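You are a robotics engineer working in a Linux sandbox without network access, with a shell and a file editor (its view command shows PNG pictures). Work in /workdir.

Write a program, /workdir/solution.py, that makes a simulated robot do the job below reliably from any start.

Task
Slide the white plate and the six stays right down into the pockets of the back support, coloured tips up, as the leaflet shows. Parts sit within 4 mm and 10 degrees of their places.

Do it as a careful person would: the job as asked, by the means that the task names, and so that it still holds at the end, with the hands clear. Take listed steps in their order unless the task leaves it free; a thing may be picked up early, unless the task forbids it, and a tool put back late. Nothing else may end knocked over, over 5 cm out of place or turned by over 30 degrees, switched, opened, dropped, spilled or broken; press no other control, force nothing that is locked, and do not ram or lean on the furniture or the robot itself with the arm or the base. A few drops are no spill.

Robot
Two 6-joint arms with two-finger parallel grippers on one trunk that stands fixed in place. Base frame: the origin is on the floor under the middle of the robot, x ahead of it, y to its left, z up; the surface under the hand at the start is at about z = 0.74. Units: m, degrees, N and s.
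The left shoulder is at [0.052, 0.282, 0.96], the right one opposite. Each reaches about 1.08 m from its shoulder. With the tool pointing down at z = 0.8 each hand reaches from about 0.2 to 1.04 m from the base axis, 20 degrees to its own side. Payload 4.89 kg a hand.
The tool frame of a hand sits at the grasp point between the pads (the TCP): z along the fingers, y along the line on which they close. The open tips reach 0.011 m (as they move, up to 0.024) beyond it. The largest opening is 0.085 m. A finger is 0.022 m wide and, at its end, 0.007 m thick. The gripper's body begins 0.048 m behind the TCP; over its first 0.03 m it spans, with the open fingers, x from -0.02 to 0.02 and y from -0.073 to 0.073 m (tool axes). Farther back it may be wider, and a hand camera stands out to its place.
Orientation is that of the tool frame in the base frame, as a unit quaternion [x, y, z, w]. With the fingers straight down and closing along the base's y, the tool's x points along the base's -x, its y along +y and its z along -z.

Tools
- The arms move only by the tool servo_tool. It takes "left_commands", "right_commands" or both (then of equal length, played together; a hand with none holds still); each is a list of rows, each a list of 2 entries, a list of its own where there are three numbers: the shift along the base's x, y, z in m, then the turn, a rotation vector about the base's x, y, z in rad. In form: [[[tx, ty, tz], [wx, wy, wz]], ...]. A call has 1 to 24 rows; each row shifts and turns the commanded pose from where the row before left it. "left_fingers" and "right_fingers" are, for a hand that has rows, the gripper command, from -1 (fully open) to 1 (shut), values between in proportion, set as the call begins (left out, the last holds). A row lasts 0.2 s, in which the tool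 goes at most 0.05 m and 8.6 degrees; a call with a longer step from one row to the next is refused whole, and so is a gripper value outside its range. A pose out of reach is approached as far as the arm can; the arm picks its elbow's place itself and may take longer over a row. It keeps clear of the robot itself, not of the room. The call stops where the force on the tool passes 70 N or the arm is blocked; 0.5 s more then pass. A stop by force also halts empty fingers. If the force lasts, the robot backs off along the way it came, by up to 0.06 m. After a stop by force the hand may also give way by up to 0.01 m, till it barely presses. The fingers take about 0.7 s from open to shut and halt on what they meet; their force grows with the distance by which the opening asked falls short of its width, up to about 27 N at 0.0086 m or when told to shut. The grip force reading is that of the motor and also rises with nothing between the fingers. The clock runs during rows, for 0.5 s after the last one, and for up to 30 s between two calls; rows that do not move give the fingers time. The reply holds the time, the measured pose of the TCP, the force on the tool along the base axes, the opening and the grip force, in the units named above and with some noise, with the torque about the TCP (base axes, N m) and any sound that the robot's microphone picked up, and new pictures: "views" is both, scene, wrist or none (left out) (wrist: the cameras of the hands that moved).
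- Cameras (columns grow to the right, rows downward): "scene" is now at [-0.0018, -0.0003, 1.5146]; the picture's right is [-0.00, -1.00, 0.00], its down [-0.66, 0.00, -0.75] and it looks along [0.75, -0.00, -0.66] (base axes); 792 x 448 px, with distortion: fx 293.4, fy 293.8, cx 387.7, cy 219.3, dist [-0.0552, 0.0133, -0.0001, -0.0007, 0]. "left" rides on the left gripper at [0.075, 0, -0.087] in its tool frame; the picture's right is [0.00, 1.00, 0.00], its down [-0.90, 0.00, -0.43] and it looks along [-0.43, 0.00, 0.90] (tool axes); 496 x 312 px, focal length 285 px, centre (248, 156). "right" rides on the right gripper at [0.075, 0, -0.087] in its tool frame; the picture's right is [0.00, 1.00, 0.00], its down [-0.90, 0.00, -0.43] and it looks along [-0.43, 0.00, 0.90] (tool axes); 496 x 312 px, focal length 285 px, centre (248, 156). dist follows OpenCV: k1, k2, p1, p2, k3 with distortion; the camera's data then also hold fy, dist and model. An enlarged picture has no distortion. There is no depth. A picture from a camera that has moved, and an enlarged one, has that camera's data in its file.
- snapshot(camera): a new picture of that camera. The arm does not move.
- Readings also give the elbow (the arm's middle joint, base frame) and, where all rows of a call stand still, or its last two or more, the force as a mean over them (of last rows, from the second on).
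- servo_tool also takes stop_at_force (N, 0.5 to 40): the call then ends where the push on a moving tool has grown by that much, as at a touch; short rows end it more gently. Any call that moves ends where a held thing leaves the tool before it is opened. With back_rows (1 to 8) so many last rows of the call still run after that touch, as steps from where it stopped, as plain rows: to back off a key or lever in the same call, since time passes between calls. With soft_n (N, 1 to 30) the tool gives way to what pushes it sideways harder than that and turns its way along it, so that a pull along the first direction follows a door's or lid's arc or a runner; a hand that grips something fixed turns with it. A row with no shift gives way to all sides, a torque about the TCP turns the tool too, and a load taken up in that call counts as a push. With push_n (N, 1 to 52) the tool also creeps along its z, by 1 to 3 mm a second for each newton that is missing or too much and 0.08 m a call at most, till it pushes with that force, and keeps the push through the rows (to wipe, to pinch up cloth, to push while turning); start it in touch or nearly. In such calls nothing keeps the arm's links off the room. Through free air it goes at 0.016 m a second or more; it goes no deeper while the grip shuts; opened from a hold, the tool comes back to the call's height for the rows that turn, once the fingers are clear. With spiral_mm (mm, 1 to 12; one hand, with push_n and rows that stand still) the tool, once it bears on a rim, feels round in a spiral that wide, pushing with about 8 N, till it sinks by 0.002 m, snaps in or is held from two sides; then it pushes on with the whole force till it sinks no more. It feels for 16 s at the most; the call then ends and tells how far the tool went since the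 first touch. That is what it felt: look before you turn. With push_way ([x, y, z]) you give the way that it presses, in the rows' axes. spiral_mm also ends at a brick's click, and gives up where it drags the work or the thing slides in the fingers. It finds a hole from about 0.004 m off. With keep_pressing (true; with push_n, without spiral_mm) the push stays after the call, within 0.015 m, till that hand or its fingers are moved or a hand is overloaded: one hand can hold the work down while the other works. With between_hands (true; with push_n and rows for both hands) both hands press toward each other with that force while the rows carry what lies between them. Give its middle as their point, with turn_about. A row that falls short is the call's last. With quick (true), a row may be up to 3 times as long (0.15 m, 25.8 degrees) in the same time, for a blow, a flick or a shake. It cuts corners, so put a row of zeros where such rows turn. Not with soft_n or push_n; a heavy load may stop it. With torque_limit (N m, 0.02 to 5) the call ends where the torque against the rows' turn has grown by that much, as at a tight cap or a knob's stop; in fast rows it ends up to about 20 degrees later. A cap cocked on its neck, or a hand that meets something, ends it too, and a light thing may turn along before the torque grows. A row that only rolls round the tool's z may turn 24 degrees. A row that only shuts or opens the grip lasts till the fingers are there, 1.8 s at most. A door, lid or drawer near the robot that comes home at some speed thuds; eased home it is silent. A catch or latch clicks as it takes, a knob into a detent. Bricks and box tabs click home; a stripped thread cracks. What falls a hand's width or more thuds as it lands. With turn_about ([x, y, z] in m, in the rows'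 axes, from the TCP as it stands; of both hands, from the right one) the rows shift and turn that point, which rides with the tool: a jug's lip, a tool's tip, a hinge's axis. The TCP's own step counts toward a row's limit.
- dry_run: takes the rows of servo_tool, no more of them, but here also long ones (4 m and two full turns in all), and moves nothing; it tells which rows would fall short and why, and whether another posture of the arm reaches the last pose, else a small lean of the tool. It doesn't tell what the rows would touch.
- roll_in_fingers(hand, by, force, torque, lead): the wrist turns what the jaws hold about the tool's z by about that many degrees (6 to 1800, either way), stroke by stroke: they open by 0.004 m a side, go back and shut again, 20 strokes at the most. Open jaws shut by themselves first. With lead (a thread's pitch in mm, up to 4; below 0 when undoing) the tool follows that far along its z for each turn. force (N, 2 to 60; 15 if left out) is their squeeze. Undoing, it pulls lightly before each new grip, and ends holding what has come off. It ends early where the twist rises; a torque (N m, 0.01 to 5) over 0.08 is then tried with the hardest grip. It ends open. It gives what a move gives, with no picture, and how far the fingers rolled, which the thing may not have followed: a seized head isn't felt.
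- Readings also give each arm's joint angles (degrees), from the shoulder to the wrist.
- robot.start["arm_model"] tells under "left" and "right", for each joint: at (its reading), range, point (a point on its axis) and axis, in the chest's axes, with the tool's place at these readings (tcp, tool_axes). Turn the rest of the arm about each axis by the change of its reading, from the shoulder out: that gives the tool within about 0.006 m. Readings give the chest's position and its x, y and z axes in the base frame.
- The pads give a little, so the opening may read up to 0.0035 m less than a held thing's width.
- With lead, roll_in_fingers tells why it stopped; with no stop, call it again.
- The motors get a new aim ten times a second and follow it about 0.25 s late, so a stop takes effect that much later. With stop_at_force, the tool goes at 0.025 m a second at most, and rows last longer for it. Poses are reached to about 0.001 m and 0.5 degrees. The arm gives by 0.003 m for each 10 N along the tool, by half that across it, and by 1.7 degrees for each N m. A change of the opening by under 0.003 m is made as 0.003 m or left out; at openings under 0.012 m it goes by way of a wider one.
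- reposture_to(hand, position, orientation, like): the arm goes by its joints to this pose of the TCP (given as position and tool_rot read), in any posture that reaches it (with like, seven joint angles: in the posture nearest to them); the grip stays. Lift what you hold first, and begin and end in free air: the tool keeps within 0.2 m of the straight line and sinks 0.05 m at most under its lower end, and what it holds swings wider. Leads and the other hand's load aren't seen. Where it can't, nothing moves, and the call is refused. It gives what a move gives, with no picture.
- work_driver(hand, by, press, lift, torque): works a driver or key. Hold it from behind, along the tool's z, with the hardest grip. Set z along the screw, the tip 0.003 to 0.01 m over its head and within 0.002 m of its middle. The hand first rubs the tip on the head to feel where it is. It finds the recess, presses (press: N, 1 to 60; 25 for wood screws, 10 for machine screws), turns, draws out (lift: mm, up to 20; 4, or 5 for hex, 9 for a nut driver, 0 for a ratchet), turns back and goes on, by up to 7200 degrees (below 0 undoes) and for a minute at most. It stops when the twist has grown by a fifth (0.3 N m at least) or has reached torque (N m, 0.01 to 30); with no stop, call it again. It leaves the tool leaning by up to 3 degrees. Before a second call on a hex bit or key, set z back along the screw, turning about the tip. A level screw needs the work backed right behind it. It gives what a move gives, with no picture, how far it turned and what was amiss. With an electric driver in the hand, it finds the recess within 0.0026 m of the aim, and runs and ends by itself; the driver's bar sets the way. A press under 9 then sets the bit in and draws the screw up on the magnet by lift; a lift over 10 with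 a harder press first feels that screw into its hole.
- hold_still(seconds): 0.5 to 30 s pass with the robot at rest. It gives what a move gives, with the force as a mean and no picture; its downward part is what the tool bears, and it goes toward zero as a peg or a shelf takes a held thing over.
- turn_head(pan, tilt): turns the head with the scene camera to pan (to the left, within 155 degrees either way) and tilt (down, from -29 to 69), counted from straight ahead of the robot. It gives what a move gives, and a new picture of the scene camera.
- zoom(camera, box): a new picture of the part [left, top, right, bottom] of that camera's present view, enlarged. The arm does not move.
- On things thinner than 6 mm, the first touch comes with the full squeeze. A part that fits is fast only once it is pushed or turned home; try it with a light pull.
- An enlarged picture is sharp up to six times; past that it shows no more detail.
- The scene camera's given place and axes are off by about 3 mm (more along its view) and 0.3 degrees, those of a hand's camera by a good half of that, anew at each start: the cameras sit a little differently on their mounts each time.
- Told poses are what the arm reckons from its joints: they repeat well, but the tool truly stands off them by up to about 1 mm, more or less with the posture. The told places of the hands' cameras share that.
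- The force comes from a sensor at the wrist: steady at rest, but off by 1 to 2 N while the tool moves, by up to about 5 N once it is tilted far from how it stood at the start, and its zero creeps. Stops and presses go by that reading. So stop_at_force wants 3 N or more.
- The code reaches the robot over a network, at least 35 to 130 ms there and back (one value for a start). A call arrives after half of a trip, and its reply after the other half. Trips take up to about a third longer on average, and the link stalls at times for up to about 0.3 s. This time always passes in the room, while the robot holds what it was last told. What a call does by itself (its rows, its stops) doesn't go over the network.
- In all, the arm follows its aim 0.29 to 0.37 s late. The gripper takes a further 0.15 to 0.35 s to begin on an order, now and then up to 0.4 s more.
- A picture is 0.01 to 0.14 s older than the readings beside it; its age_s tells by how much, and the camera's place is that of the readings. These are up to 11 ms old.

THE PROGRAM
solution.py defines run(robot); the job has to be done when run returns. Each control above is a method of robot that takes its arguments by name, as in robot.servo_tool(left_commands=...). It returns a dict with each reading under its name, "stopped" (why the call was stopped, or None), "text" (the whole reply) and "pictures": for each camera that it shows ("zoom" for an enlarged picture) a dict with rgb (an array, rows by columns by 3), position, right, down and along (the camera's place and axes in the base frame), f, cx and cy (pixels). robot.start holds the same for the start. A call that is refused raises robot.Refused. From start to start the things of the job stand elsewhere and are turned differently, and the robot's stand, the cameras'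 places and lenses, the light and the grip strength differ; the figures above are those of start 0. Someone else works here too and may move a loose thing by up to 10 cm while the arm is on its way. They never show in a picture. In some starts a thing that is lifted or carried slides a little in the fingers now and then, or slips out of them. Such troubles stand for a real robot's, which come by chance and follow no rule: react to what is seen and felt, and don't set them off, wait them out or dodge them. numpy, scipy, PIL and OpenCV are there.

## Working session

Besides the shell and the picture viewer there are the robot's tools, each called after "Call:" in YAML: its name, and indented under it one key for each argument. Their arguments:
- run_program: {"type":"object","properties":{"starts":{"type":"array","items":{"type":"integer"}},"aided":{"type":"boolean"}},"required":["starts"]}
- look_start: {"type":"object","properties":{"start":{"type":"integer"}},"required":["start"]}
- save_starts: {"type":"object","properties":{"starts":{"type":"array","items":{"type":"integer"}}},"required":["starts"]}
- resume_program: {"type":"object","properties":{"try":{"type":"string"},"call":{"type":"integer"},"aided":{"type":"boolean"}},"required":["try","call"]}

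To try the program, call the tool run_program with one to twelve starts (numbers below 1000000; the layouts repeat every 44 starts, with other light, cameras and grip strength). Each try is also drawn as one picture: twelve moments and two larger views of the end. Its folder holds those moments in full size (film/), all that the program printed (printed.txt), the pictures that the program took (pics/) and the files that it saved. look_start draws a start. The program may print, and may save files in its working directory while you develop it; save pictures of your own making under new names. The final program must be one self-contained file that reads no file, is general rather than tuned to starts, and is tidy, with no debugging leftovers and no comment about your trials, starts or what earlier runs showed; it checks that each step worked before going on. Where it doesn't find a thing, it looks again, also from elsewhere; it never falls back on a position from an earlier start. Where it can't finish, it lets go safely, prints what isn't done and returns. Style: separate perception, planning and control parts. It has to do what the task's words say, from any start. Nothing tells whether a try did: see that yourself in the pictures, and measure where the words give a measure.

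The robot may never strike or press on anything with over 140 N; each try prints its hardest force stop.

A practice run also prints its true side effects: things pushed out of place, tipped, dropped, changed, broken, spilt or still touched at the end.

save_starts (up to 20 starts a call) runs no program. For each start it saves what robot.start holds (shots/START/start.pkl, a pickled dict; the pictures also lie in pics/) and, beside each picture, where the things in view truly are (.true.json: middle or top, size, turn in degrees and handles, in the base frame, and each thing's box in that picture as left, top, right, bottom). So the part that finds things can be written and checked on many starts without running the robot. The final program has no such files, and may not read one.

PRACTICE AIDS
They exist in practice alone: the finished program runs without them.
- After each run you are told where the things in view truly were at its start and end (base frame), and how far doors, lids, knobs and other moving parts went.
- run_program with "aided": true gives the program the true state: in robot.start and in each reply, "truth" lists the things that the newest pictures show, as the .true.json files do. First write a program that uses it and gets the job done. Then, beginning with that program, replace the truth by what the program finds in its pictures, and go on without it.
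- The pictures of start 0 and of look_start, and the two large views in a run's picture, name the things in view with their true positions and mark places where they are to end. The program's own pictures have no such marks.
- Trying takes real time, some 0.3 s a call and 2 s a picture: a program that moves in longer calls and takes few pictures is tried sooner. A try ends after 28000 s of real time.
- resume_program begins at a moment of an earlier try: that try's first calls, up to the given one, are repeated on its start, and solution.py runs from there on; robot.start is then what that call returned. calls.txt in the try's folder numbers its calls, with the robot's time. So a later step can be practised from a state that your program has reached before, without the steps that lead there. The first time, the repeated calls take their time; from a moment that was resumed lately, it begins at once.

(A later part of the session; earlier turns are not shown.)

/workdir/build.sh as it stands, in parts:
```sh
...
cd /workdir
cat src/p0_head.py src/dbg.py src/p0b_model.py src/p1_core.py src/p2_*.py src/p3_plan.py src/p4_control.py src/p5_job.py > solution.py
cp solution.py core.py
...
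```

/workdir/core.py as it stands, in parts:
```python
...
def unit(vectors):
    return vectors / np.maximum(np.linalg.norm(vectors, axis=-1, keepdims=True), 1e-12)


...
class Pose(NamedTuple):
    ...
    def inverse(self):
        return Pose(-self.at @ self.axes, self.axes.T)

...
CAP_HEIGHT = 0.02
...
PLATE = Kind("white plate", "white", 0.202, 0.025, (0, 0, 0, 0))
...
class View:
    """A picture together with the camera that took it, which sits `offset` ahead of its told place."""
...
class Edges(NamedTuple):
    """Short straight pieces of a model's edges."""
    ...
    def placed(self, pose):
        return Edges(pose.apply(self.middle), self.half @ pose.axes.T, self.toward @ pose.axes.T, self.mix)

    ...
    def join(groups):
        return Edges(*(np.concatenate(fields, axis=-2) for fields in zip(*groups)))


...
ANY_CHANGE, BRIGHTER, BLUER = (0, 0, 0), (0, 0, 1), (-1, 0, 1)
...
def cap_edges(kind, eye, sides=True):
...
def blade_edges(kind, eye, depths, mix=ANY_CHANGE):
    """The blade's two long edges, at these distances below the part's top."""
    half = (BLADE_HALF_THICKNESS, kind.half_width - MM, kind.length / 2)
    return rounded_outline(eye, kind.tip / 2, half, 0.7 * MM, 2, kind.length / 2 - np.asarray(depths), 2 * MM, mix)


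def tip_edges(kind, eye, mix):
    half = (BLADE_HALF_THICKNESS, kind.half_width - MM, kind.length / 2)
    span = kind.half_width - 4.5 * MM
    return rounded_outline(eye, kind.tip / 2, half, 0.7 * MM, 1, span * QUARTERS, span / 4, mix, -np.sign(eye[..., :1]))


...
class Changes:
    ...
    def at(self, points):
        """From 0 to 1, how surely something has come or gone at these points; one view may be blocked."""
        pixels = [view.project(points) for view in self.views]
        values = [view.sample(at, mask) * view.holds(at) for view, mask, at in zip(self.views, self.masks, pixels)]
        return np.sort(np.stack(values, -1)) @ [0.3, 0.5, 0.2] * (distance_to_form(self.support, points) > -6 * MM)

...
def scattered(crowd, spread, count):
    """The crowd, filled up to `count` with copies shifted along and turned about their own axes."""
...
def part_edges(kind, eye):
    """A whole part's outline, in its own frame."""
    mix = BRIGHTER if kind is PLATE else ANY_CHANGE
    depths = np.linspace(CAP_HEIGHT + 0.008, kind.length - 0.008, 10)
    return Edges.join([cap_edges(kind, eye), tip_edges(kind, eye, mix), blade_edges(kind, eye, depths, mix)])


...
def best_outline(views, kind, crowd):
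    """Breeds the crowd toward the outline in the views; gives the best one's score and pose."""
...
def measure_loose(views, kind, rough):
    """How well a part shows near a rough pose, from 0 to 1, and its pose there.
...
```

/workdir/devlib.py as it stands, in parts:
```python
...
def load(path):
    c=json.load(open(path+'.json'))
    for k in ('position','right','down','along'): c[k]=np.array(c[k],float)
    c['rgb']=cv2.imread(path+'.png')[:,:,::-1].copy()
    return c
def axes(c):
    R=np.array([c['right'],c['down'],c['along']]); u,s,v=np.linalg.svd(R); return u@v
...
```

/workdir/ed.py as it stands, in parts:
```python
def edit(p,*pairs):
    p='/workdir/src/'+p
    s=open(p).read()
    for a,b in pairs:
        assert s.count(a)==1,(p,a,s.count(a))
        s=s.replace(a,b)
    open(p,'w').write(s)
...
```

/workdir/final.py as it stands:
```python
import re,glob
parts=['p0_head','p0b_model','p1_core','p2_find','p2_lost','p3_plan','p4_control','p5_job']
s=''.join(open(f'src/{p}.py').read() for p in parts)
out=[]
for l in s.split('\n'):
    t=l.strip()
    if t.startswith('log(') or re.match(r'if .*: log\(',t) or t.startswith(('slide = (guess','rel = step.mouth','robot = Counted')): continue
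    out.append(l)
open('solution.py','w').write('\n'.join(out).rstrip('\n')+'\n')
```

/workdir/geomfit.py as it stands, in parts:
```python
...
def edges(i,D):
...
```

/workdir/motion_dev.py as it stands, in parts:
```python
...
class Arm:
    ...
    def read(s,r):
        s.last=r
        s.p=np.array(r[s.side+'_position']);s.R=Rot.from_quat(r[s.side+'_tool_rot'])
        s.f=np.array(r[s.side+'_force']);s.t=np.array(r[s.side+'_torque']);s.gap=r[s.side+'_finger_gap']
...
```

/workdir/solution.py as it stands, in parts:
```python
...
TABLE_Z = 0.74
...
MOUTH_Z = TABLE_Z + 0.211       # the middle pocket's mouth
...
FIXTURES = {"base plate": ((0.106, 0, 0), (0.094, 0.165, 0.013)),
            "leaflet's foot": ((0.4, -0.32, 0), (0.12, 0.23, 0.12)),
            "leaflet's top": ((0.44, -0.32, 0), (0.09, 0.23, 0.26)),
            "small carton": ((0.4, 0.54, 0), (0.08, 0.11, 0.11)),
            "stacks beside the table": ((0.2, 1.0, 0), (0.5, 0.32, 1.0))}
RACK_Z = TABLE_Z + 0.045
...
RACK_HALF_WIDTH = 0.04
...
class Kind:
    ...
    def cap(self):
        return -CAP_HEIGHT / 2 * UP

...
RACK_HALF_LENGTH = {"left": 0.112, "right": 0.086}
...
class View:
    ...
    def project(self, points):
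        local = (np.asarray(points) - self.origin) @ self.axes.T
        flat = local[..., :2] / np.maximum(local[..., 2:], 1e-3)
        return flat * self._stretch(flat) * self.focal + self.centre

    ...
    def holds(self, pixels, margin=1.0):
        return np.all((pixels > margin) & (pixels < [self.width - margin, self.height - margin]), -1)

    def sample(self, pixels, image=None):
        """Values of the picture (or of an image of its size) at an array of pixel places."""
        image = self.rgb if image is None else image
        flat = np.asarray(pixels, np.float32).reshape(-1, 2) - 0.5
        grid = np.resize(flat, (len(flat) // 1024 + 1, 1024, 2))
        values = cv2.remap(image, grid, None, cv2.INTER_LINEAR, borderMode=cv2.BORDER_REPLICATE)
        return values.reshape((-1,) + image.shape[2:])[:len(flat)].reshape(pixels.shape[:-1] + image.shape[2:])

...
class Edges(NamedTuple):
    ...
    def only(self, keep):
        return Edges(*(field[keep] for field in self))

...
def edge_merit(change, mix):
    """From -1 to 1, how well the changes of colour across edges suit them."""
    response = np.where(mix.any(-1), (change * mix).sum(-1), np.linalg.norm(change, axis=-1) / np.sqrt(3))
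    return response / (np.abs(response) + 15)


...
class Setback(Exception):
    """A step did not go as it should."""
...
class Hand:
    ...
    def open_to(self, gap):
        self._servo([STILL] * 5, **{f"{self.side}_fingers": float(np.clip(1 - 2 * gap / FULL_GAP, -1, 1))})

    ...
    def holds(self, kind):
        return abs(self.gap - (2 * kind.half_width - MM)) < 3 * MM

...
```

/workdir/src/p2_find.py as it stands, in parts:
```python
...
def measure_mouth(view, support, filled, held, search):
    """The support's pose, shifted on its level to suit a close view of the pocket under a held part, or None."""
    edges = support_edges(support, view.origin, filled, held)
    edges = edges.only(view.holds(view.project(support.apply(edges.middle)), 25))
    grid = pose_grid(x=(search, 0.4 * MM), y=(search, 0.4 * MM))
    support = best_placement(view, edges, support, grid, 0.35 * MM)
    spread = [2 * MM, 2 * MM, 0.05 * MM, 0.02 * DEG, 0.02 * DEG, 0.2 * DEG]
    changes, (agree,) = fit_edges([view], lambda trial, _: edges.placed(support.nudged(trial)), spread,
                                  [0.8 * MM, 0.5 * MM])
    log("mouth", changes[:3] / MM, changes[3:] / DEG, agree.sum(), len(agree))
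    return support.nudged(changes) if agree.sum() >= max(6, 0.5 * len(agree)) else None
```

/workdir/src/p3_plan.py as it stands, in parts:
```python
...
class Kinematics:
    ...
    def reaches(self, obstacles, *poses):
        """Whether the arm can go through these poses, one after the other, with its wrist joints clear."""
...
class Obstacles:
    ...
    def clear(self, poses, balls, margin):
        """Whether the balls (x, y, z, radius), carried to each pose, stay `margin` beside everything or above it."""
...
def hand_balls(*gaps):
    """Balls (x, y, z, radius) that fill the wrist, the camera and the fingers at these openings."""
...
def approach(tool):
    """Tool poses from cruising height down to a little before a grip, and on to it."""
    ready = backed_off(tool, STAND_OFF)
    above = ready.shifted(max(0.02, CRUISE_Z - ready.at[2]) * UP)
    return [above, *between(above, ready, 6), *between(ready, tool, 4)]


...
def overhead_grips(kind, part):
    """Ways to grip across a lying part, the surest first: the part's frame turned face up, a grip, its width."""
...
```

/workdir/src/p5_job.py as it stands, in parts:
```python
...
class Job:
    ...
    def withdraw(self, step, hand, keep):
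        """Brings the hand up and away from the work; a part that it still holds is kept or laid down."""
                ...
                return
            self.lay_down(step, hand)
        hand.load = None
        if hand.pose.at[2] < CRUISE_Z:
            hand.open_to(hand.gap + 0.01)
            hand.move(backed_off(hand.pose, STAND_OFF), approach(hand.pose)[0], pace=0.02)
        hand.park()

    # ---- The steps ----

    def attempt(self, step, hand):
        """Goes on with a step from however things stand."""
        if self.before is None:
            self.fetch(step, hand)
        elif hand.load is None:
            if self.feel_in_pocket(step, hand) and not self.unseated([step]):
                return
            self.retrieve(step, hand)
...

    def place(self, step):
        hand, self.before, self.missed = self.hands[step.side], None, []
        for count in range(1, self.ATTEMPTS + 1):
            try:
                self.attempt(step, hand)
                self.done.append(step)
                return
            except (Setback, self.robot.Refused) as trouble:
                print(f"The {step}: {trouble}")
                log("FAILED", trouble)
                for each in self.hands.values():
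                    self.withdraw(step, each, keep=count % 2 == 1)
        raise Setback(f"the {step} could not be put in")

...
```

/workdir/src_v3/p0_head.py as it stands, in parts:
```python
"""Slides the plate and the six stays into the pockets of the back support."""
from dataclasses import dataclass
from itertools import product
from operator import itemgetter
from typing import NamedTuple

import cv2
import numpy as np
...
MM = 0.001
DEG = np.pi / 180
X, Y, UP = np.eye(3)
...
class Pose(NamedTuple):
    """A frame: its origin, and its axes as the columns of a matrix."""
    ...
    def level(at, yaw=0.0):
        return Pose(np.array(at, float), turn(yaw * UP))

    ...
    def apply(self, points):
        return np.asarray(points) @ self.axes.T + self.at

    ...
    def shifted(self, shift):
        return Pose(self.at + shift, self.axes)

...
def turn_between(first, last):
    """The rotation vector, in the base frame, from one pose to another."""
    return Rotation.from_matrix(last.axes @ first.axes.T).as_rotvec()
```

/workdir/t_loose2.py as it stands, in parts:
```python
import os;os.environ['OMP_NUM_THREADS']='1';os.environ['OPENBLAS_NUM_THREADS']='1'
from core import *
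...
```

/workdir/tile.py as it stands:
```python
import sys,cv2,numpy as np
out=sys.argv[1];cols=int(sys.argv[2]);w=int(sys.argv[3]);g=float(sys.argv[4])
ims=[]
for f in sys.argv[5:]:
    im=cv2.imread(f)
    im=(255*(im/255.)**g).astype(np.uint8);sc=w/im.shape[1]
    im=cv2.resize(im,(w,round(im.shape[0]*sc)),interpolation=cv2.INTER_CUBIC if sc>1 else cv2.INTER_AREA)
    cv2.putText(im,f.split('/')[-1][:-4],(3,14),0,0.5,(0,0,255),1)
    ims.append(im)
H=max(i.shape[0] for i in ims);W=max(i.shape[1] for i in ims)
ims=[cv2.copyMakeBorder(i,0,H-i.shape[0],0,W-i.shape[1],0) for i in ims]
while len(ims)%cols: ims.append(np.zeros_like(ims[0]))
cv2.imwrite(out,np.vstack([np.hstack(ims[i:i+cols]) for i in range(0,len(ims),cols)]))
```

```bash
cd /workdir && python - <<'E'
from ed import *
edit('p0_head.py',('from dataclasses import dataclass\n','from contextlib import suppress\nfrom dataclasses import dataclass\n'))
edit('p2_find.py',
('''    edges = edges.only(view.holds(view.project(support.apply(edges.middle)), 25))
''','''    edges = edges.only(view.holds(view.project(support.apply(edges.middle)), 25))
    if len(edges.middle) < 6:
        return None
'''))
edit('p5_job.py',
('''    # ---- The steps ----
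''','''    def get_clear(self, step, hand, keep):
        """Withdraws the hand, beginning anew if a slip or a touch cuts that short."""
        for _ in range(3):
            with suppress(Setback, self.robot.Refused):
                self.withdraw(step, hand, keep)
                return
        hand.open_to(hand.gap + 0.01)
        raise Setback(f"the {hand.side} hand cannot get clear")

    # ---- The steps ----
'''),
('''                    self.withdraw(step, each, keep=count % 2 == 1)
''','''                    self.get_clear(step, each, keep=count % 2 == 1)
'''),
('''    def place(self, step):
''','''    def place(self, step):
        """Tries a step again and again; after every second setback, a held part is laid down to be gripped afresh."""
'''))
E
./build.sh; python final.py; awk 'length>120{print FNR": "$0}' solution.py; python - <<'E'
import ast,re
s=open('/workdir/solution.py').read();t=ast.parse(s)
names=set()
for n in ast.walk(t):
    if isinstance(n,(ast.FunctionDef,ast.ClassDef)): names.add(n.name)
    if isinstance(n,ast.Name) and isinstance(n.ctx,ast.Store): names.add(n.id)
    if isinstance(n,ast.alias): names.add(n.asname or n.name)
    if isinstance(n,ast.Attribute) and isinstance(n.ctx,ast.Store): names.add(n.attr)
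print([n for n in names if len(re.findall(r'\b'+re.escape(n)+r'\b',s))<2])
for f in ast.walk(t):
    if isinstance(f,ast.FunctionDef):
        st={n.id for n in ast.walk(f) if isinstance(n,ast.Name) and isinstance(n.ctx,ast.Store)}|{a.arg for a in f.args.args}
        ld={n.id for n in ast.walk(f) if isinstance(n,ast.Name) and isinstance(n.ctx,ast.Load)}
        if st-ld-{'_'}: print(f.name,st-ld)
print(len(re.findall(r'\n\n\n\n',s)))
E
```

```text
706:         total += (edge_merit(view.sample(inner, image) - view.sample(outer, image), edges.mix) * view.holds(inner)).mean(1)
721:     points = np.mgrid[-0.16:0.16:0.004, -0.16:0.16:0.004, TABLE_Z:MOUTH_Z + 0.06:0.004].reshape(3, -1).T + near * [1, 1, 0]
835:         self.boxes = [(support @ Pose.level(middle + (TABLE_Z - MOUTH_Z) * UP), half) for middle, half in FIXTURES.values()]
836:         self.boxes += [(rack.shifted((TABLE_Z - RACK_Z) * UP), (RACK_HALF_LENGTH[side], RACK_HALF_WIDTH, RACK_Z - TABLE_Z))
1060:     for (margin, spare), (frame, grip, width) in product(((4 * MM, 0.02), (1.5 * MM, 0.008)), overhead_grips(kind, part)):
1099:                 if obstacles.clear(path, hand, margin) and kinematics.reaches(obstacles, *approach(tool)[::3], path[-1]):
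1167:         return np.linalg.norm(goal.at - self.pose.at) < 6 * MM and np.linalg.norm(turn_between(self.pose, goal)) < 2.5 * DEG
1175:         rows = [[(last.at - first.at).tolist(), turn_between(first, last).tolist()] for first, last in zip(poses, poses[1:])]
['__matmul__', 'run', '__str__']
cap {'self'}
sight_cap {'self'}
sight_load {'self'}
lift {'self'}
let_go {'self'}
drag {'self'}
slide_down {'self'}
press_home {'self'}
0
```

```bash
cd /workdir && python - <<'E'
from ed import *
edit('p0_head.py',('''"""Slides the plate and the six stays into the pockets of the back support."""
''','''"""Slides the plate and the six stays into the pockets of the back support.

Each part is taken out of its rack by the edges of its cap. The hand's camera then measures the
part's tip and the pocket's mouth in one picture, the tip is steered in, and the part is followed
down and pressed home. A part that slips out of the fingers is looked for and taken up again.
"""
'''))
edit('p2_lost.py',
('''        total += (edge_merit(view.sample(inner, image) - view.sample(outer, image), edges.mix) * view.holds(inner)).mean(1)
''','''        change = view.sample(inner, image) - view.sample(outer, image)
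        total += (edge_merit(change, edges.mix) * view.holds(inner)).mean(1)
'''),
('''    points = np.mgrid[-0.16:0.16:0.004, -0.16:0.16:0.004, TABLE_Z:MOUTH_Z + 0.06:0.004].reshape(3, -1).T + near * [1, 1, 0]
    votes = 0.0
''','''    grid = np.mgrid[-0.16:0.16:0.004, -0.16:0.16:0.004, TABLE_Z:MOUTH_Z + 0.06:0.004].reshape(3, -1).T
    points, votes = grid + near * [1, 1, 0], 0.0
'''))
edit('p3_plan.py',
('''        self.boxes = [(support @ Pose.level(middle + (TABLE_Z - MOUTH_Z) * UP), half) for middle, half in FIXTURES.values()]
        self.boxes += [(rack.shifted((TABLE_Z - RACK_Z) * UP), (RACK_HALF_LENGTH[side], RACK_HALF_WIDTH, RACK_Z - TABLE_Z))
                       for side, rack in racks.items()]
''','''        table, rack_height = support.shifted((TABLE_Z - MOUTH_Z) * UP), RACK_Z - TABLE_Z
        self.boxes = [(table @ Pose.level(middle), half) for middle, half in FIXTURES.values()]
        self.boxes += [(rack.shifted(-rack_height * UP), (RACK_HALF_LENGTH[side], RACK_HALF_WIDTH, rack_height))
                       for side, rack in racks.items()]
'''),
('''    for (margin, spare), (frame, grip, width) in product(((4 * MM, 0.02), (1.5 * MM, 0.008)), overhead_grips(kind, part)):
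        hand = hand_balls(width, width + spare)
        depths = np.arange(0.01, -0.0005, -0.001)
        tool = frame @ grip
''','''    allowances, depths = ((4 * MM, 0.02), (1.5 * MM, 0.008)), np.linspace(0.01, 0, 11)
    for (margin, spare), (frame, grip, width) in product(allowances, overhead_grips(kind, part)):
        hand, tool = hand_balls(width, width + spare), frame @ grip
'''),
('''                if obstacles.clear(path, hand, margin) and kinematics.reaches(obstacles, *approach(tool)[::3], path[-1]):
''','''                if (obstacles.clear(path, hand, margin)
                        and kinematics.reaches(obstacles, *approach(tool)[::3], path[-1])):
'''))
edit('p4_control.py',
('''        return np.linalg.norm(goal.at - self.pose.at) < 6 * MM and np.linalg.norm(turn_between(self.pose, goal)) < 2.5 * DEG
''','''        return (np.linalg.norm(goal.at - self.pose.at) < 6 * MM
                and np.linalg.norm(turn_between(self.pose, goal)) < 2.5 * DEG)
'''),
('''        rows = [[(last.at - first.at).tolist(), turn_between(first, last).tolist()] for first, last in zip(poses, poses[1:])]
''','''        rows = [[(last.at - first.at).tolist(), turn_between(first, last).tolist()] for first, last in pairwise(poses)]
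'''))
edit('p0_head.py',('from itertools import product','from itertools import pairwise, product'))
E
./build.sh; python t_relay.py | head -1; python final.py; awk 'length>120{print FNR": "$0}' solution.py; python -c "import solution"; sed -n '/^class Job/,$p' solution.py | sed -n '1,150p'
```

```text
take 1.0 goal ok 1.0 relay 0.9642857142857143 time 0.6071080735751561 16.00449800491333
class Job:
    ATTEMPTS = 10               # at each step

    def __init__(self, robot):
        self.robot = robot
        self.hands = {side: Hand(robot, side) for side in SIGN}
        self.head = Camera(robot, "scene")
        self.support = None
        self.racks = {}
        self.done = []
        self.before = None      # the slot of the part in work, and pictures of the table with it still there
        self.missed = []        # tool poses at which the fingers failed to pick that part up

    def park(self, but=None):
        for hand in self.hands.values():
            if hand is not but:
                hand.park()

    def hand_for(self, step, part):
        """The step's own hand, or the other one for a part far over on that side; the idle hand is parked."""
        far = SIGN[step.side] * part.apply(step.kind.tip / 2)[1] < -0.17
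        hand = self.hands[OTHER[step.side] if far else step.side]
        self.park(but=hand)
        return hand

    # ---- Finding things ----

    def survey(self):
        """Whole views of the table from the head and from the parked hands."""
        return [self.head.snapshot()] + [hand.look() for hand in self.hands.values()]

    def cameras(self):
        """One camera after another for looking at the table, and last the head turned anew."""
        yield self.head
        yield from (hand.camera for hand in self.hands.values())
        self.robot.turn_head(pan=0, tilt=45)
        yield self.head

    def find_support(self):
        """Notes the support's pose; gives the camera that saw it."""
        for camera in self.cameras():
            whole = camera.snapshot()
            rough = spot_support(camera.zoom(whole, TABLE_MIDDLE, 1.25))
            if rough is not None:
                close = camera.zoom(whole, rough.apply([0.04, 0, -0.1]), 0.5)
                found = measure_support(close, rough, self.done, 0.01)
                if found is not None:
                    self.support = at_height(close, found, MOUTH_Z)
                    return camera
        raise Setback("the back support is not in sight")

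    def calibrate(self, hand):
        """Measures the support with the hand's camera, and the camera's offset by the support's known height."""
        for before in (0.0, 0.03, -0.02, 0.06):
            hand.move(self.support @ tool_pose([-before, 0, 0.21], lean=LEANS[0]))
            view = hand.camera.zoom(hand.look(), self.support.apply([0.015, 0, 0]), 0.29)
            support = measure_support(view, self.support, self.done, 0.018)
            if support is not None:
                hand.camera.offset += (MOUTH_Z - support.at[2]) / view.axes[2, 2]
                hand.support = support.shifted(hand.camera.offset * view.axes[2])
                return
        raise Setback(f"the {hand.side} hand's camera does not make out the pockets")

    def find_racks(self, step, camera):
        """Notes where the racks that still hold stays are now; tells whether this step's rack was seen."""
        view = camera.zoom(camera.snapshot(), TABLE_MIDDLE, 1.25)
        seen = {side: find_rack(view, side, [step, *step.later], self.support) for side in SIGN}
        self.racks.update({side: rack.shifted(camera.error) for side, rack in seen.items() if rack is not None})
        return seen[step.side] is not None

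    def unseated(self, steps):
        """Those of the steps whose parts no camera sees at their seats."""
        self.park()
        for camera in self.cameras():
            view = camera.zoom(camera.snapshot(), self.support.at, 0.45)
            steps = [step for step in steps if not shows_seated(view, step, self.support)]
            if not steps:
                break
        return steps

    def sight_cap(self, hand, kind, guess, search):
        view = hand.camera.zoom(hand.look(), guess.apply([0, 0, -0.02]), 0.14)
        part = measure_cap(view, kind, guess, search)
        if part is None:
            raise Setback("it is not where it was seen")
        return at_height(view, part, guess.at[2])

    def is_in_slot(self, step, hand, obstacles):
        """Whether a close look finds the part standing in its rack."""
        plan = plan_take(hand.kinematics, obstacles, step.kind, step.in_rack(self.racks[step.side]))
        if plan is None:
            return False
        above, ready = approach(plan.part @ plan.grip)[0], backed_off(plan.part @ plan.grip, STAND_OFF)
        hand.open_to(plan.opening)
        hand.move(above, ready)
        view = hand.camera.zoom(hand.look(), plan.part.apply([0, 0, -0.02]), 0.14)
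        hand.move(above)
        hand.park()
        return measure_cap(view, step.kind, plan.part, 0.018) is not None

    def sight_loose(self, step, obstacles, rough):
        """Looks at a rough pose from three sides; gives the pose of the part there, or None."""
        kind = step.kind
        for _ in range(3):
            hand, middle, views = self.hand_for(step, rough), rough.apply(kind.tip / 2), []
            for pose in lookouts(hand.kinematics, obstacles, middle):
                hand.move(pose)
                views.append(hand.camera.zoom(hand.look(), middle, kind.length + 0.2))
            if not views:
                break
            score, rough = measure_loose(views, kind, rough)
            centred = np.linalg.norm(rough.apply(kind.tip / 2) - middle) < 0.04
            if score > SURE_OUTLINE and centred:
                return rough
            if score < FAINT_OUTLINE or centred:
                break
        return None

    def sight_load(self, hand, kind, swing):
        """Measures the held part anew; gives the close view of its tip."""
        for search in (swing, 12 * DEG):
            whole = hand.look()
            if not hand.holds(kind):
                raise Setback("it slipped out of the fingers")
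            guess = hand.pose @ hand.load
            tip_view = hand.camera.zoom(whole, guess.apply(kind.tip), 0.085 if search < 5 * DEG else 0.15)
            cap_view = hand.camera.zoom(whole, guess.apply([0, 0, -0.025]), 0.09)
            part = measure_held([tip_view, cap_view, whole], kind, guess, search)
            if part is not None:
                hand.load = hand.pose.inverse() @ part
                return tip_view
        raise Setback("it is not seen in the fingers")

    def sight_tip(self, step, hand):
        """Measures the held part and its pocket in one picture; gives their poses and that picture."""
        view = self.sight_load(hand, step.kind, 1 * DEG)
        part = hand.pose @ hand.load
        support = measure_mouth(view, hand.support, self.done, (step.kind, part), 5 * MM)
        if support is None:
            raise Setback("its pocket is not seen")
        hand.support = support
        return part, step.mouth(support), view

    # ---- Taking a part ----

    def grip(self, hand, kind, plan, search):
        """Closes in on a part's cap by sight, and shuts the fingers on it."""
        hand.open_to(plan.opening)
        hand.move(approach(plan.part @ plan.grip)[0], backed_off(plan.part @ plan.grip, STAND_OFF))
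        part = self.sight_cap(hand, kind, plan.part, search)
```

Call:
run_program:
  starts: [47,51,53,54,61,63]

```text
start 47: the program ran to its end; ended at 489 s after 388 calls; force stops 0; side effects: none; picture: runs/032_start47/film.png
truly, at the start (base frame, m): lumbar plate middle [0.82, 0.385, 0.849], turned -98.0 degrees; red tipped stay middle [0.717, 0.4, 0.842], turned -98.0 degrees; red tipped stay middle [0.809, -0.138, 0.842], turned -106.0 degrees; yellow tipped stay middle [0.666, 0.407, 0.829], turned -98.0 degrees; yellow tipped stay middle [0.759, -0.124, 0.829], turned -106.0 degrees; green tipped stay middle [0.71, -0.109, 0.815], turned -106.0 degrees; green tipped stay middle [0.77, 0.392, 0.815], turned -98.0 degrees; short stay holder middle [0.761, -0.125, 0.762], turned -106.0 degrees; long stay holder middle [0.746, 0.396, 0.762], turned -98.0 degrees
truly, at the end (base frame, m): lumbar plate middle [0.66, 0.15, 0.871], turned -90.0 degrees; red tipped stay middle [0.667, 0.203, 0.868], turned -105.0 degrees; red tipped stay middle [0.668, 0.096, 0.868], turned -74.0 degrees; yellow tipped stay middle [0.682, 0.239, 0.865], turned -118.0 degrees; yellow tipped stay middle [0.682, 0.06, 0.865], turned -61.0 degrees; green tipped stay middle [0.706, 0.028, 0.862], turned -45.0 degrees; green tipped stay middle [0.706, 0.272, 0.863], turned -132.0 degrees
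The left red stay: the left arm stopped: stopped in row 6 (left hand): the held thing left the tool; the commanded pose is now the measured one
The left green stay: the left arm stopped: stopped in row 6 (left hand): the held thing left the tool; the commanded pose is now the measured one
The plate and all six stays are right down in their pockets.

start 51: the program ran to its end; ended at 1301 s after 856 calls; force stops 0; side effects: none; picture: runs/032_start51/film.png
truly, at the start (base frame, m): lumbar plate middle [0.73, 0.356, 0.849], turned -99.0 degrees; red tipped stay middle [0.628, 0.372, 0.842], turned -99.0 degrees; red tipped stay middle [0.748, -0.196, 0.842], turned -84.0 degrees; yellow tipped stay middle [0.577, 0.379, 0.829], turned -99.0 degrees; yellow tipped stay middle [0.697, -0.201, 0.829], turned -84.0 degrees; green tipped stay middle [0.645, -0.207, 0.815], turned -84.0 degrees; green tipped stay middle [0.68, 0.363, 0.815], turned -99.0 degrees; short stay holder middle [0.699, -0.201, 0.762], turned -84.0 degrees; long stay holder middle [0.656, 0.367, 0.762], turned -99.0 degrees
truly, at the end (base frame, m): lumbar plate middle [0.66, 0.1, 0.871], turned 90.0 degrees; red tipped stay middle [0.667, 0.153, 0.868], turned -105.0 degrees; red tipped stay middle [0.667, 0.047, 0.868], turned -74.0 degrees; yellow tipped stay middle [0.682, 0.189, 0.865], turned -118.0 degrees; yellow tipped stay middle [0.682, 0.01, 0.865], turned -62.0 degrees; green tipped stay middle [0.706, -0.023, 0.862], turned -44.0 degrees; green tipped stay middle [0.707, 0.222, 0.863], turned -136.0 degrees
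The white plate: the left arm stopped: stopped in row 12 (left hand): the held thing left the tool; the commanded pose is now the measured one
The white plate: it is not where it was seen
The white plate: it is not where it was seen
The white plate: it is not where it was seen
The white plate: it does not come up
The white plate: the left arm stopped: stopped in row 8 (left hand): the held thing left the tool; the commanded pose is now the measured one
The plate and all six stays are right down in their pockets.

start 53: the program ran to its end; ended at 368 s after 313 calls; force stops 0; side effects: none; picture: runs/032_start53/film.png
truly, at the start (base frame, m): lumbar plate middle [0.74, 0.223, 0.849], turned -80.0 degrees; red tipped stay middle [0.638, 0.206, 0.842], turned -80.0 degrees; red tipped stay middle [0.72, -0.279, 0.842], turned -81.0 degrees; yellow tipped stay middle [0.587, 0.197, 0.829], turned -80.0 degrees; yellow tipped stay middle [0.669, -0.288, 0.829], turned -81.0 degrees; green tipped stay middle [0.618, -0.296, 0.815], turned -81.0 degrees; green tipped stay middle [0.69, 0.215, 0.815], turned -80.0 degrees; long stay holder middle [0.666, 0.211, 0.762], turned -80.0 degrees
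truly, at the end (base frame, m): lumbar plate middle [0.659, -0.05, 0.871], turned -90.0 degrees; red tipped stay middle [0.667, 0.003, 0.868], turned -106.0 degrees; red tipped stay middle [0.668, -0.104, 0.868], turned -75.0 degrees; yellow tipped stay middle [0.682, 0.039, 0.865], turned -118.0 degrees; yellow tipped stay middle [0.682, -0.14, 0.865], turned -62.0 degrees; green tipped stay middle [0.706, -0.173, 0.863], turned -44.0 degrees; green tipped stay middle [0.707, 0.072, 0.863], turned -136.0 degrees
The plate and all six stays are right down in their pockets.

start 54: the program ran to its end; ended at 393 s after 312 calls; force stops 0; side effects: none; picture: runs/032_start54/film.png
truly, at the start (base frame, m): lumbar plate middle [0.983, 0.26, 0.849], turned -86.0 degrees; red tipped stay middle [0.88, 0.252, 0.842], turned -86.0 degrees; red tipped stay middle [0.77, -0.309, 0.842], turned -101.0 degrees; yellow tipped stay middle [0.829, 0.248, 0.829], turned -86.0 degrees; yellow tipped stay middle [0.72, -0.299, 0.829], turned -101.0 degrees; green tipped stay middle [0.669, -0.289, 0.815], turned -101.0 degrees; green tipped stay middle [0.933, 0.256, 0.815], turned -86.0 degrees; short stay holder middle [0.722, -0.3, 0.762], turned -101.0 degrees
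truly, at the end (base frame, m): lumbar plate middle [0.71, 0.0, 0.871], turned -90.0 degrees; red tipped stay middle [0.718, 0.053, 0.868], turned -106.0 degrees; red tipped stay middle [0.717, -0.053, 0.868], turned -74.0 degrees; yellow tipped stay middle [0.732, 0.09, 0.865], turned -118.0 degrees; yellow tipped stay middle [0.731, -0.09, 0.865], turned -60.0 degrees; green tipped stay middle [0.756, -0.122, 0.862], turned -46.0 degrees; green tipped stay middle [0.756, 0.121, 0.863], turned -135.0 degrees
The plate and all six stays are right down in their pockets.

start 61: the program ran to its end; ended at 514 s after 405 calls; force stops 0; side effects: none; picture: runs/032_start61/film.png
truly, at the start (base frame, m): lumbar plate middle [0.737, 0.281, 0.849], turned -87.0 degrees; red tipped stay middle [0.633, 0.275, 0.842], turned -87.0 degrees; red tipped stay middle [0.837, -0.201, 0.842], turned -102.0 degrees; yellow tipped stay middle [0.582, 0.273, 0.829], turned -87.0 degrees; yellow tipped stay middle [0.787, -0.19, 0.829], turned -102.0 degrees; green tipped stay middle [0.736, -0.179, 0.815], turned -102.0 degrees; green tipped stay middle [0.686, 0.278, 0.815], turned -87.0 degrees; long stay holder middle [0.662, 0.277, 0.762], turned -87.0 degrees
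truly, at the end (base frame, m): lumbar plate middle [0.659, 0.05, 0.871], turned -90.0 degrees; red tipped stay middle [0.666, 0.103, 0.868], turned -105.0 degrees; red tipped stay middle [0.667, -0.003, 0.868], turned -75.0 degrees; yellow tipped stay middle [0.682, 0.14, 0.865], turned -118.0 degrees; yellow tipped stay middle [0.682, -0.039, 0.865], turned -62.0 degrees; green tipped stay middle [0.706, -0.072, 0.863], turned -44.0 degrees; green tipped stay middle [0.707, 0.172, 0.863], turned -136.0 degrees
The white plate: the left arm stopped: stopped in row 9 (left hand): the held thing left the tool; the commanded pose is now the measured one
The left red stay: the left arm stopped: stopped in row 4 (left hand): the held thing left the tool; the commanded pose is now the measured one
The plate and all six stays are right down in their pockets.

start 63: the program ran to its end; ended at 365 s after 312 calls; force stops 0; side effects: none; picture: runs/032_start63/film.png
truly, at the start (base frame, m): lumbar plate middle [0.873, 0.362, 0.849], turned -79.0 degrees; red tipped stay middle [0.771, 0.343, 0.842], turned -79.0 degrees; red tipped stay middle [0.706, -0.23, 0.842], turned -128.0 degrees; yellow tipped stay middle [0.721, 0.333, 0.829], turned -79.0 degrees; yellow tipped stay middle [0.665, -0.198, 0.829], turned -128.0 degrees; green tipped stay middle [0.624, -0.167, 0.815], turned -128.0 degrees; green tipped stay middle [0.823, 0.353, 0.815], turned -79.0 degrees
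truly, at the end (base frame, m): lumbar plate middle [0.659, 0.05, 0.871], turned -90.0 degrees; red tipped stay middle [0.667, 0.103, 0.868], turned -105.0 degrees; red tipped stay middle [0.667, -0.003, 0.868], turned -75.0 degrees; yellow tipped stay middle [0.682, 0.14, 0.865], turned -118.0 degrees; yellow tipped stay middle [0.682, -0.04, 0.865], turned -62.0 degrees; green tipped stay middle [0.707, -0.073, 0.862], turned -44.0 degrees; green tipped stay middle [0.706, 0.173, 0.863], turned -136.0 degrees
The plate and all six stays are right down in their pockets.
```

```bash
cd /workdir; ls runs/032_start51/pics/*.png | sed 's/.*\///' | sort -n | sed -n 20,75p | tr '\n' ' '; F=$(ls runs/032_start51/pics/*.png | sort -t/ -k4 -n); python tile.py v/a.png 3 460 1.0 $(echo "$F" | sed -n 22,70p | grep zoom | head -15)
```

```text
030_left.png 031_zoom.png 052_scene.png 053_zoom.png 057_left.png 058_zoom.png 063_scene.png 064_left.png 065_right.png 067_left.png 068_zoom.png 071_left.png 072_zoom.png 074_left.png 075_zoom.png 078_left.png 079_zoom.png 081_left.png 082_zoom.png 085_left.png 086_zoom.png 089_left.png 090_zoom.png 092_left.png 093_zoom.png 095_left.png 096_zoom.png 099_left.png 100_zoom.png 102_left.png 103_zoom.png 105_left.png 106_zoom.png 109_left.png 110_zoom.png 112_left.png 113_zoom.png 115_left.png 116_zoom.png 119_left.png 120_zoom.png 122_left.png 123_zoom.png 125_left.png 126_zoom.png 129_scene.png 130_zoom.png 131_scene.png 132_left.png 133_right.png 136_left.png 137_zoom.png 152_scene.png 153_zoom.png 156_left.png 157_zoom.png 
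```

View /workdir/v/a.png

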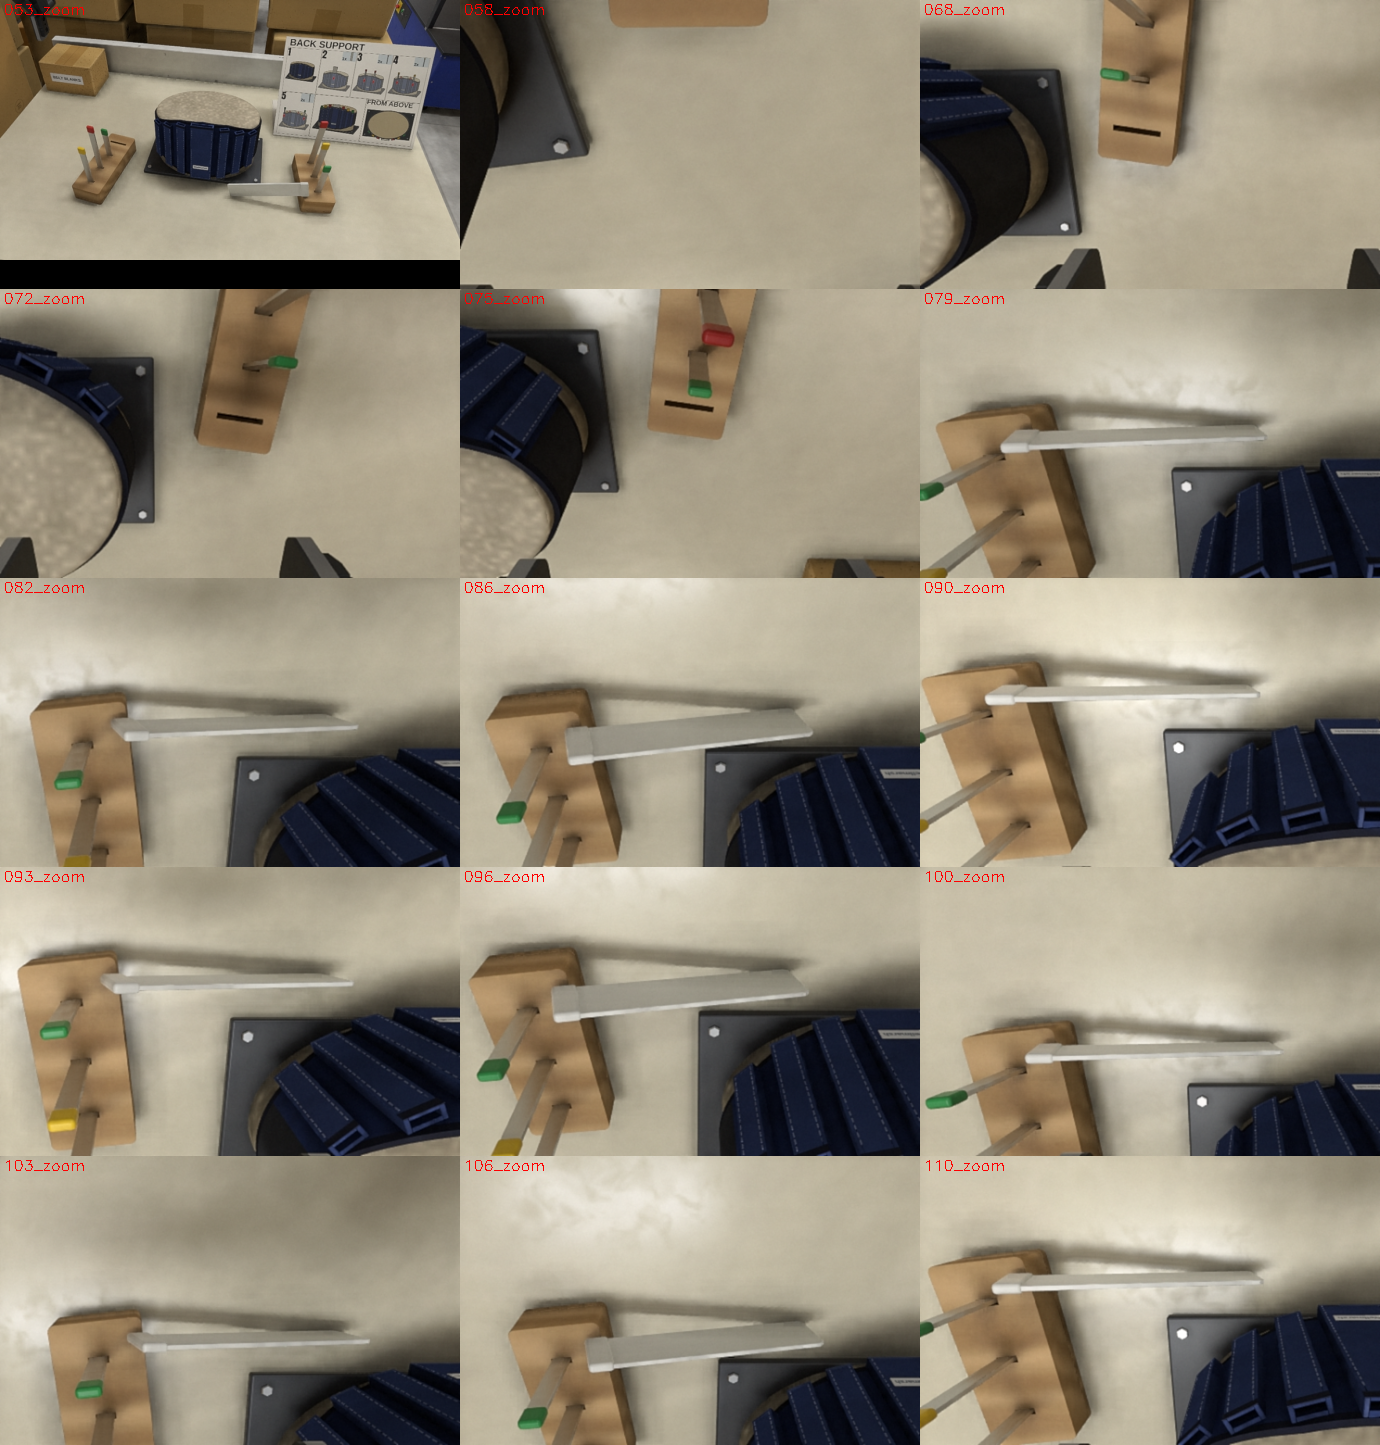

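```bash
cd /workdir && cat > t_tmp.py <<'E'
import os;os.environ['OMP_NUM_THREADS']='1'
from core import *
import core,devlib,sys
LOG=[];core.log=lambda *a:LOG.append(a)
def edges_any(kind, eye):
    depths = np.linspace(CAP_HEIGHT + 0.008, kind.length - 0.008, 10)
    return Edges.join([cap_edges(kind, eye), tip_edges(kind, eye, ANY_CHANGE), blade_edges(kind, eye, depths, ANY_CHANGE)])
if sys.argv[1]=='any': core.part_edges=edges_any
for T in ((79,82,86),(90,93,96),(100,103,106),(110,113,116),(120,123,126),(68,72,75)):
    V=[View(devlib.load(f'runs/032_start51/pics/{t:03d}_zoom')) for t in T]
    c=devlib.tri([(devlib.load(f'runs/032_start51/pics/{t:03d}_zoom'),(248,156)) for t in T])
    z=unit(np.array([0,-1,0.2]));y=unit(np.cross(z,UP));rough=Pose(c,np.stack([np.cross(y,z),y,z],1))@Pose.level(-PLATE.tip/2)
    s,p=measure_loose(V,PLATE,rough);print(sys.argv[1],T,c,LOG[-1][1],round(s,2),p.at,p.axes[:,2],p.axes[:,1])
E
python t_tmp.py old & python t_tmp.py any > v/any.txt; wait; cat v/any.txt
```

```text
old (79, 82, 86) [ 0.634 -0.077  0.763] [0.464 0.437 0.254 0.488] 0.49 [ 0.635 -0.177  0.809] [-0.017 -0.977  0.214] [-0.26   0.211  0.942]
old (90, 93, 96) [ 0.66  -0.07   0.768] [0.395 0.398 0.274 0.398] 0.4 [0.644 0.036 0.765] [ 0.032  0.968 -0.251] [ 0.483 -0.235 -0.843]
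old (100, 103, 106) [ 0.601 -0.091  0.765] [0.235 0.212 0.275 0.275] 0.27 [ 0.647 -0.166  0.747] [-0.052 -0.999 -0.011] [-0.983  0.054 -0.177]
old (110, 113, 116) [ 0.653 -0.074  0.765] [0.475 0.423 0.257 0.486] 0.49 [ 0.639 -0.175  0.815] [-0.025 -0.972  0.235] [ 0.502 -0.215 -0.837]
old (120, 123, 126) [ 0.618 -0.137  0.786] [0.28  0.376 0.263 0.389] 0.39 [0.64  0.003 0.765] [ 0.207  0.607 -0.767] [-0.222  0.793  0.567]
old (68, 72, 75) [0.757 0.358 0.778] [0.146 0.112 0.29  0.289] 0.29 [0.674 0.289 0.75 ] [-1.     0.002 -0.02 ] [ 0.005 -0.94  -0.341]
any (79, 82, 86) [ 0.634 -0.077  0.763] [0.388 0.472 0.347 0.419] 0.47 [0.63  0.021 0.777] [ 0.017  0.987 -0.16 ] [ 0.103 -0.161 -0.982]
any (90, 93, 96) [ 0.66  -0.07   0.768] [0.437 0.38  0.351 0.444] 0.44 [ 0.631 -0.176  0.784] [ 0.164 -0.432 -0.887] [ 0.038  0.901 -0.432]
any (100, 103, 106) [ 0.601 -0.091  0.765] [0.409 0.416 0.336 0.407] 0.42 [0.616 0.005 0.765] [0.059 0.998 0.006] [ 0.16  -0.003 -0.987]
any (110, 113, 116) [ 0.653 -0.074  0.765] [0.482 0.384 0.339 0.485] 0.48 [ 0.638 -0.174  0.816] [-0.032 -0.97   0.241] [ 0.499 -0.225 -0.837]
any (120, 123, 126) [ 0.618 -0.137  0.786] [0.395 0.408 0.345 0.416] 0.42 [ 0.612 -0.013  0.763] [ 0.052  0.999 -0.006] [ 0.224 -0.017 -0.974]
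any (68, 72, 75) [0.757 0.358 0.778] [0.207 0.235 0.451 0.454] 0.23 [0.718 0.414 0.766] [-0.464  0.87  -0.167] [-0.216  0.072  0.974]
```

```bash
cd /workdir && cat > t_tmp.py <<'E'
import os;os.environ['OMP_NUM_THREADS']='1'
from core import *
import core,devlib,sys
LOG=[];core.log=lambda *a:LOG.append(a)
def edges_any(kind, eye):
    depths = np.linspace(CAP_HEIGHT + 0.008, kind.length - 0.008, 10)
    return Edges.join([cap_edges(kind, eye), tip_edges(kind, eye, ANY_CHANGE), blade_edges(kind, eye, depths, ANY_CHANGE)])
if sys.argv[1]=='any': core.part_edges=edges_any
ims=[]
for T in ((79,82,86),(90,93,96),(100,103,106),(110,113,116)):
    V=[View(devlib.load(f'runs/032_start51/pics/{t:03d}_zoom')) for t in T]
    z=unit(np.array([0,-0.97,0.23]));y=unit(np.array([0,0.23,0.97]));mid=Pose(np.array([0.633,-0.078,0.788]),np.stack([np.cross(y,z),y,z],1))
    crowd=scattered(Pose(mid.at[None],mid.axes[None]),[5*MM,5*MM,8*MM,3*DEG,3*DEG,15*DEG],5000)
    s,p=best_outline(V,PLATE,crowd);print(sys.argv[1],T,round(s,2),p.at,p.axes[:,2],p.axes[:,1])
    if T[0] in (79,100):
        row=[]
        for v in V:
            im=np.ascontiguousarray(v.rgb[:,:,::-1]).astype(np.uint8)
            e=core.part_edges(PLATE,p.inverse().apply(v.origin)).placed(p)
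            for q in v.project(e.middle): cv2.circle(im,(int(q[0]),int(q[1])),1,(0,0,255),-1)
            row.append(im[60:260,:460])
        ims.append(np.hstack(row))
cv2.imwrite(f'v/{sys.argv[1]}.png',np.vstack(ims))
E
python t_tmp.py old & python t_tmp.py any > v/any.txt; wait; cat v/any.txt
```

```text
old (79, 82, 86) 0.5 [ 0.634 -0.176  0.812] [-0.025 -0.972  0.236] [-0.261  0.234  0.937]
old (90, 93, 96) 0.49 [ 0.638 -0.174  0.816] [-0.034 -0.967  0.254] [-0.483  0.239  0.843]
old (100, 103, 106) 0.48 [ 0.64  -0.175  0.814] [-0.024 -0.972  0.232] [-0.518  0.211  0.829]
old (110, 113, 116) 0.47 [ 0.637 -0.173  0.819] [-0.04  -0.966  0.255] [-0.501  0.24   0.831]
any (79, 82, 86) 0.59 [ 0.627 -0.176  0.814] [-0.03  -0.969  0.245] [-0.036  0.246  0.969]
any (90, 93, 96) 0.59 [ 0.628 -0.176  0.813] [-0.03  -0.967  0.252] [-0.03   0.253  0.967]
any (100, 103, 106) 0.46 [ 0.628 -0.175  0.813] [-0.004 -0.97   0.243] [-0.051  0.243  0.969]
any (110, 113, 116) 0.58 [ 0.627 -0.176  0.813] [-0.033 -0.969  0.246] [-0.031  0.247  0.968]
```

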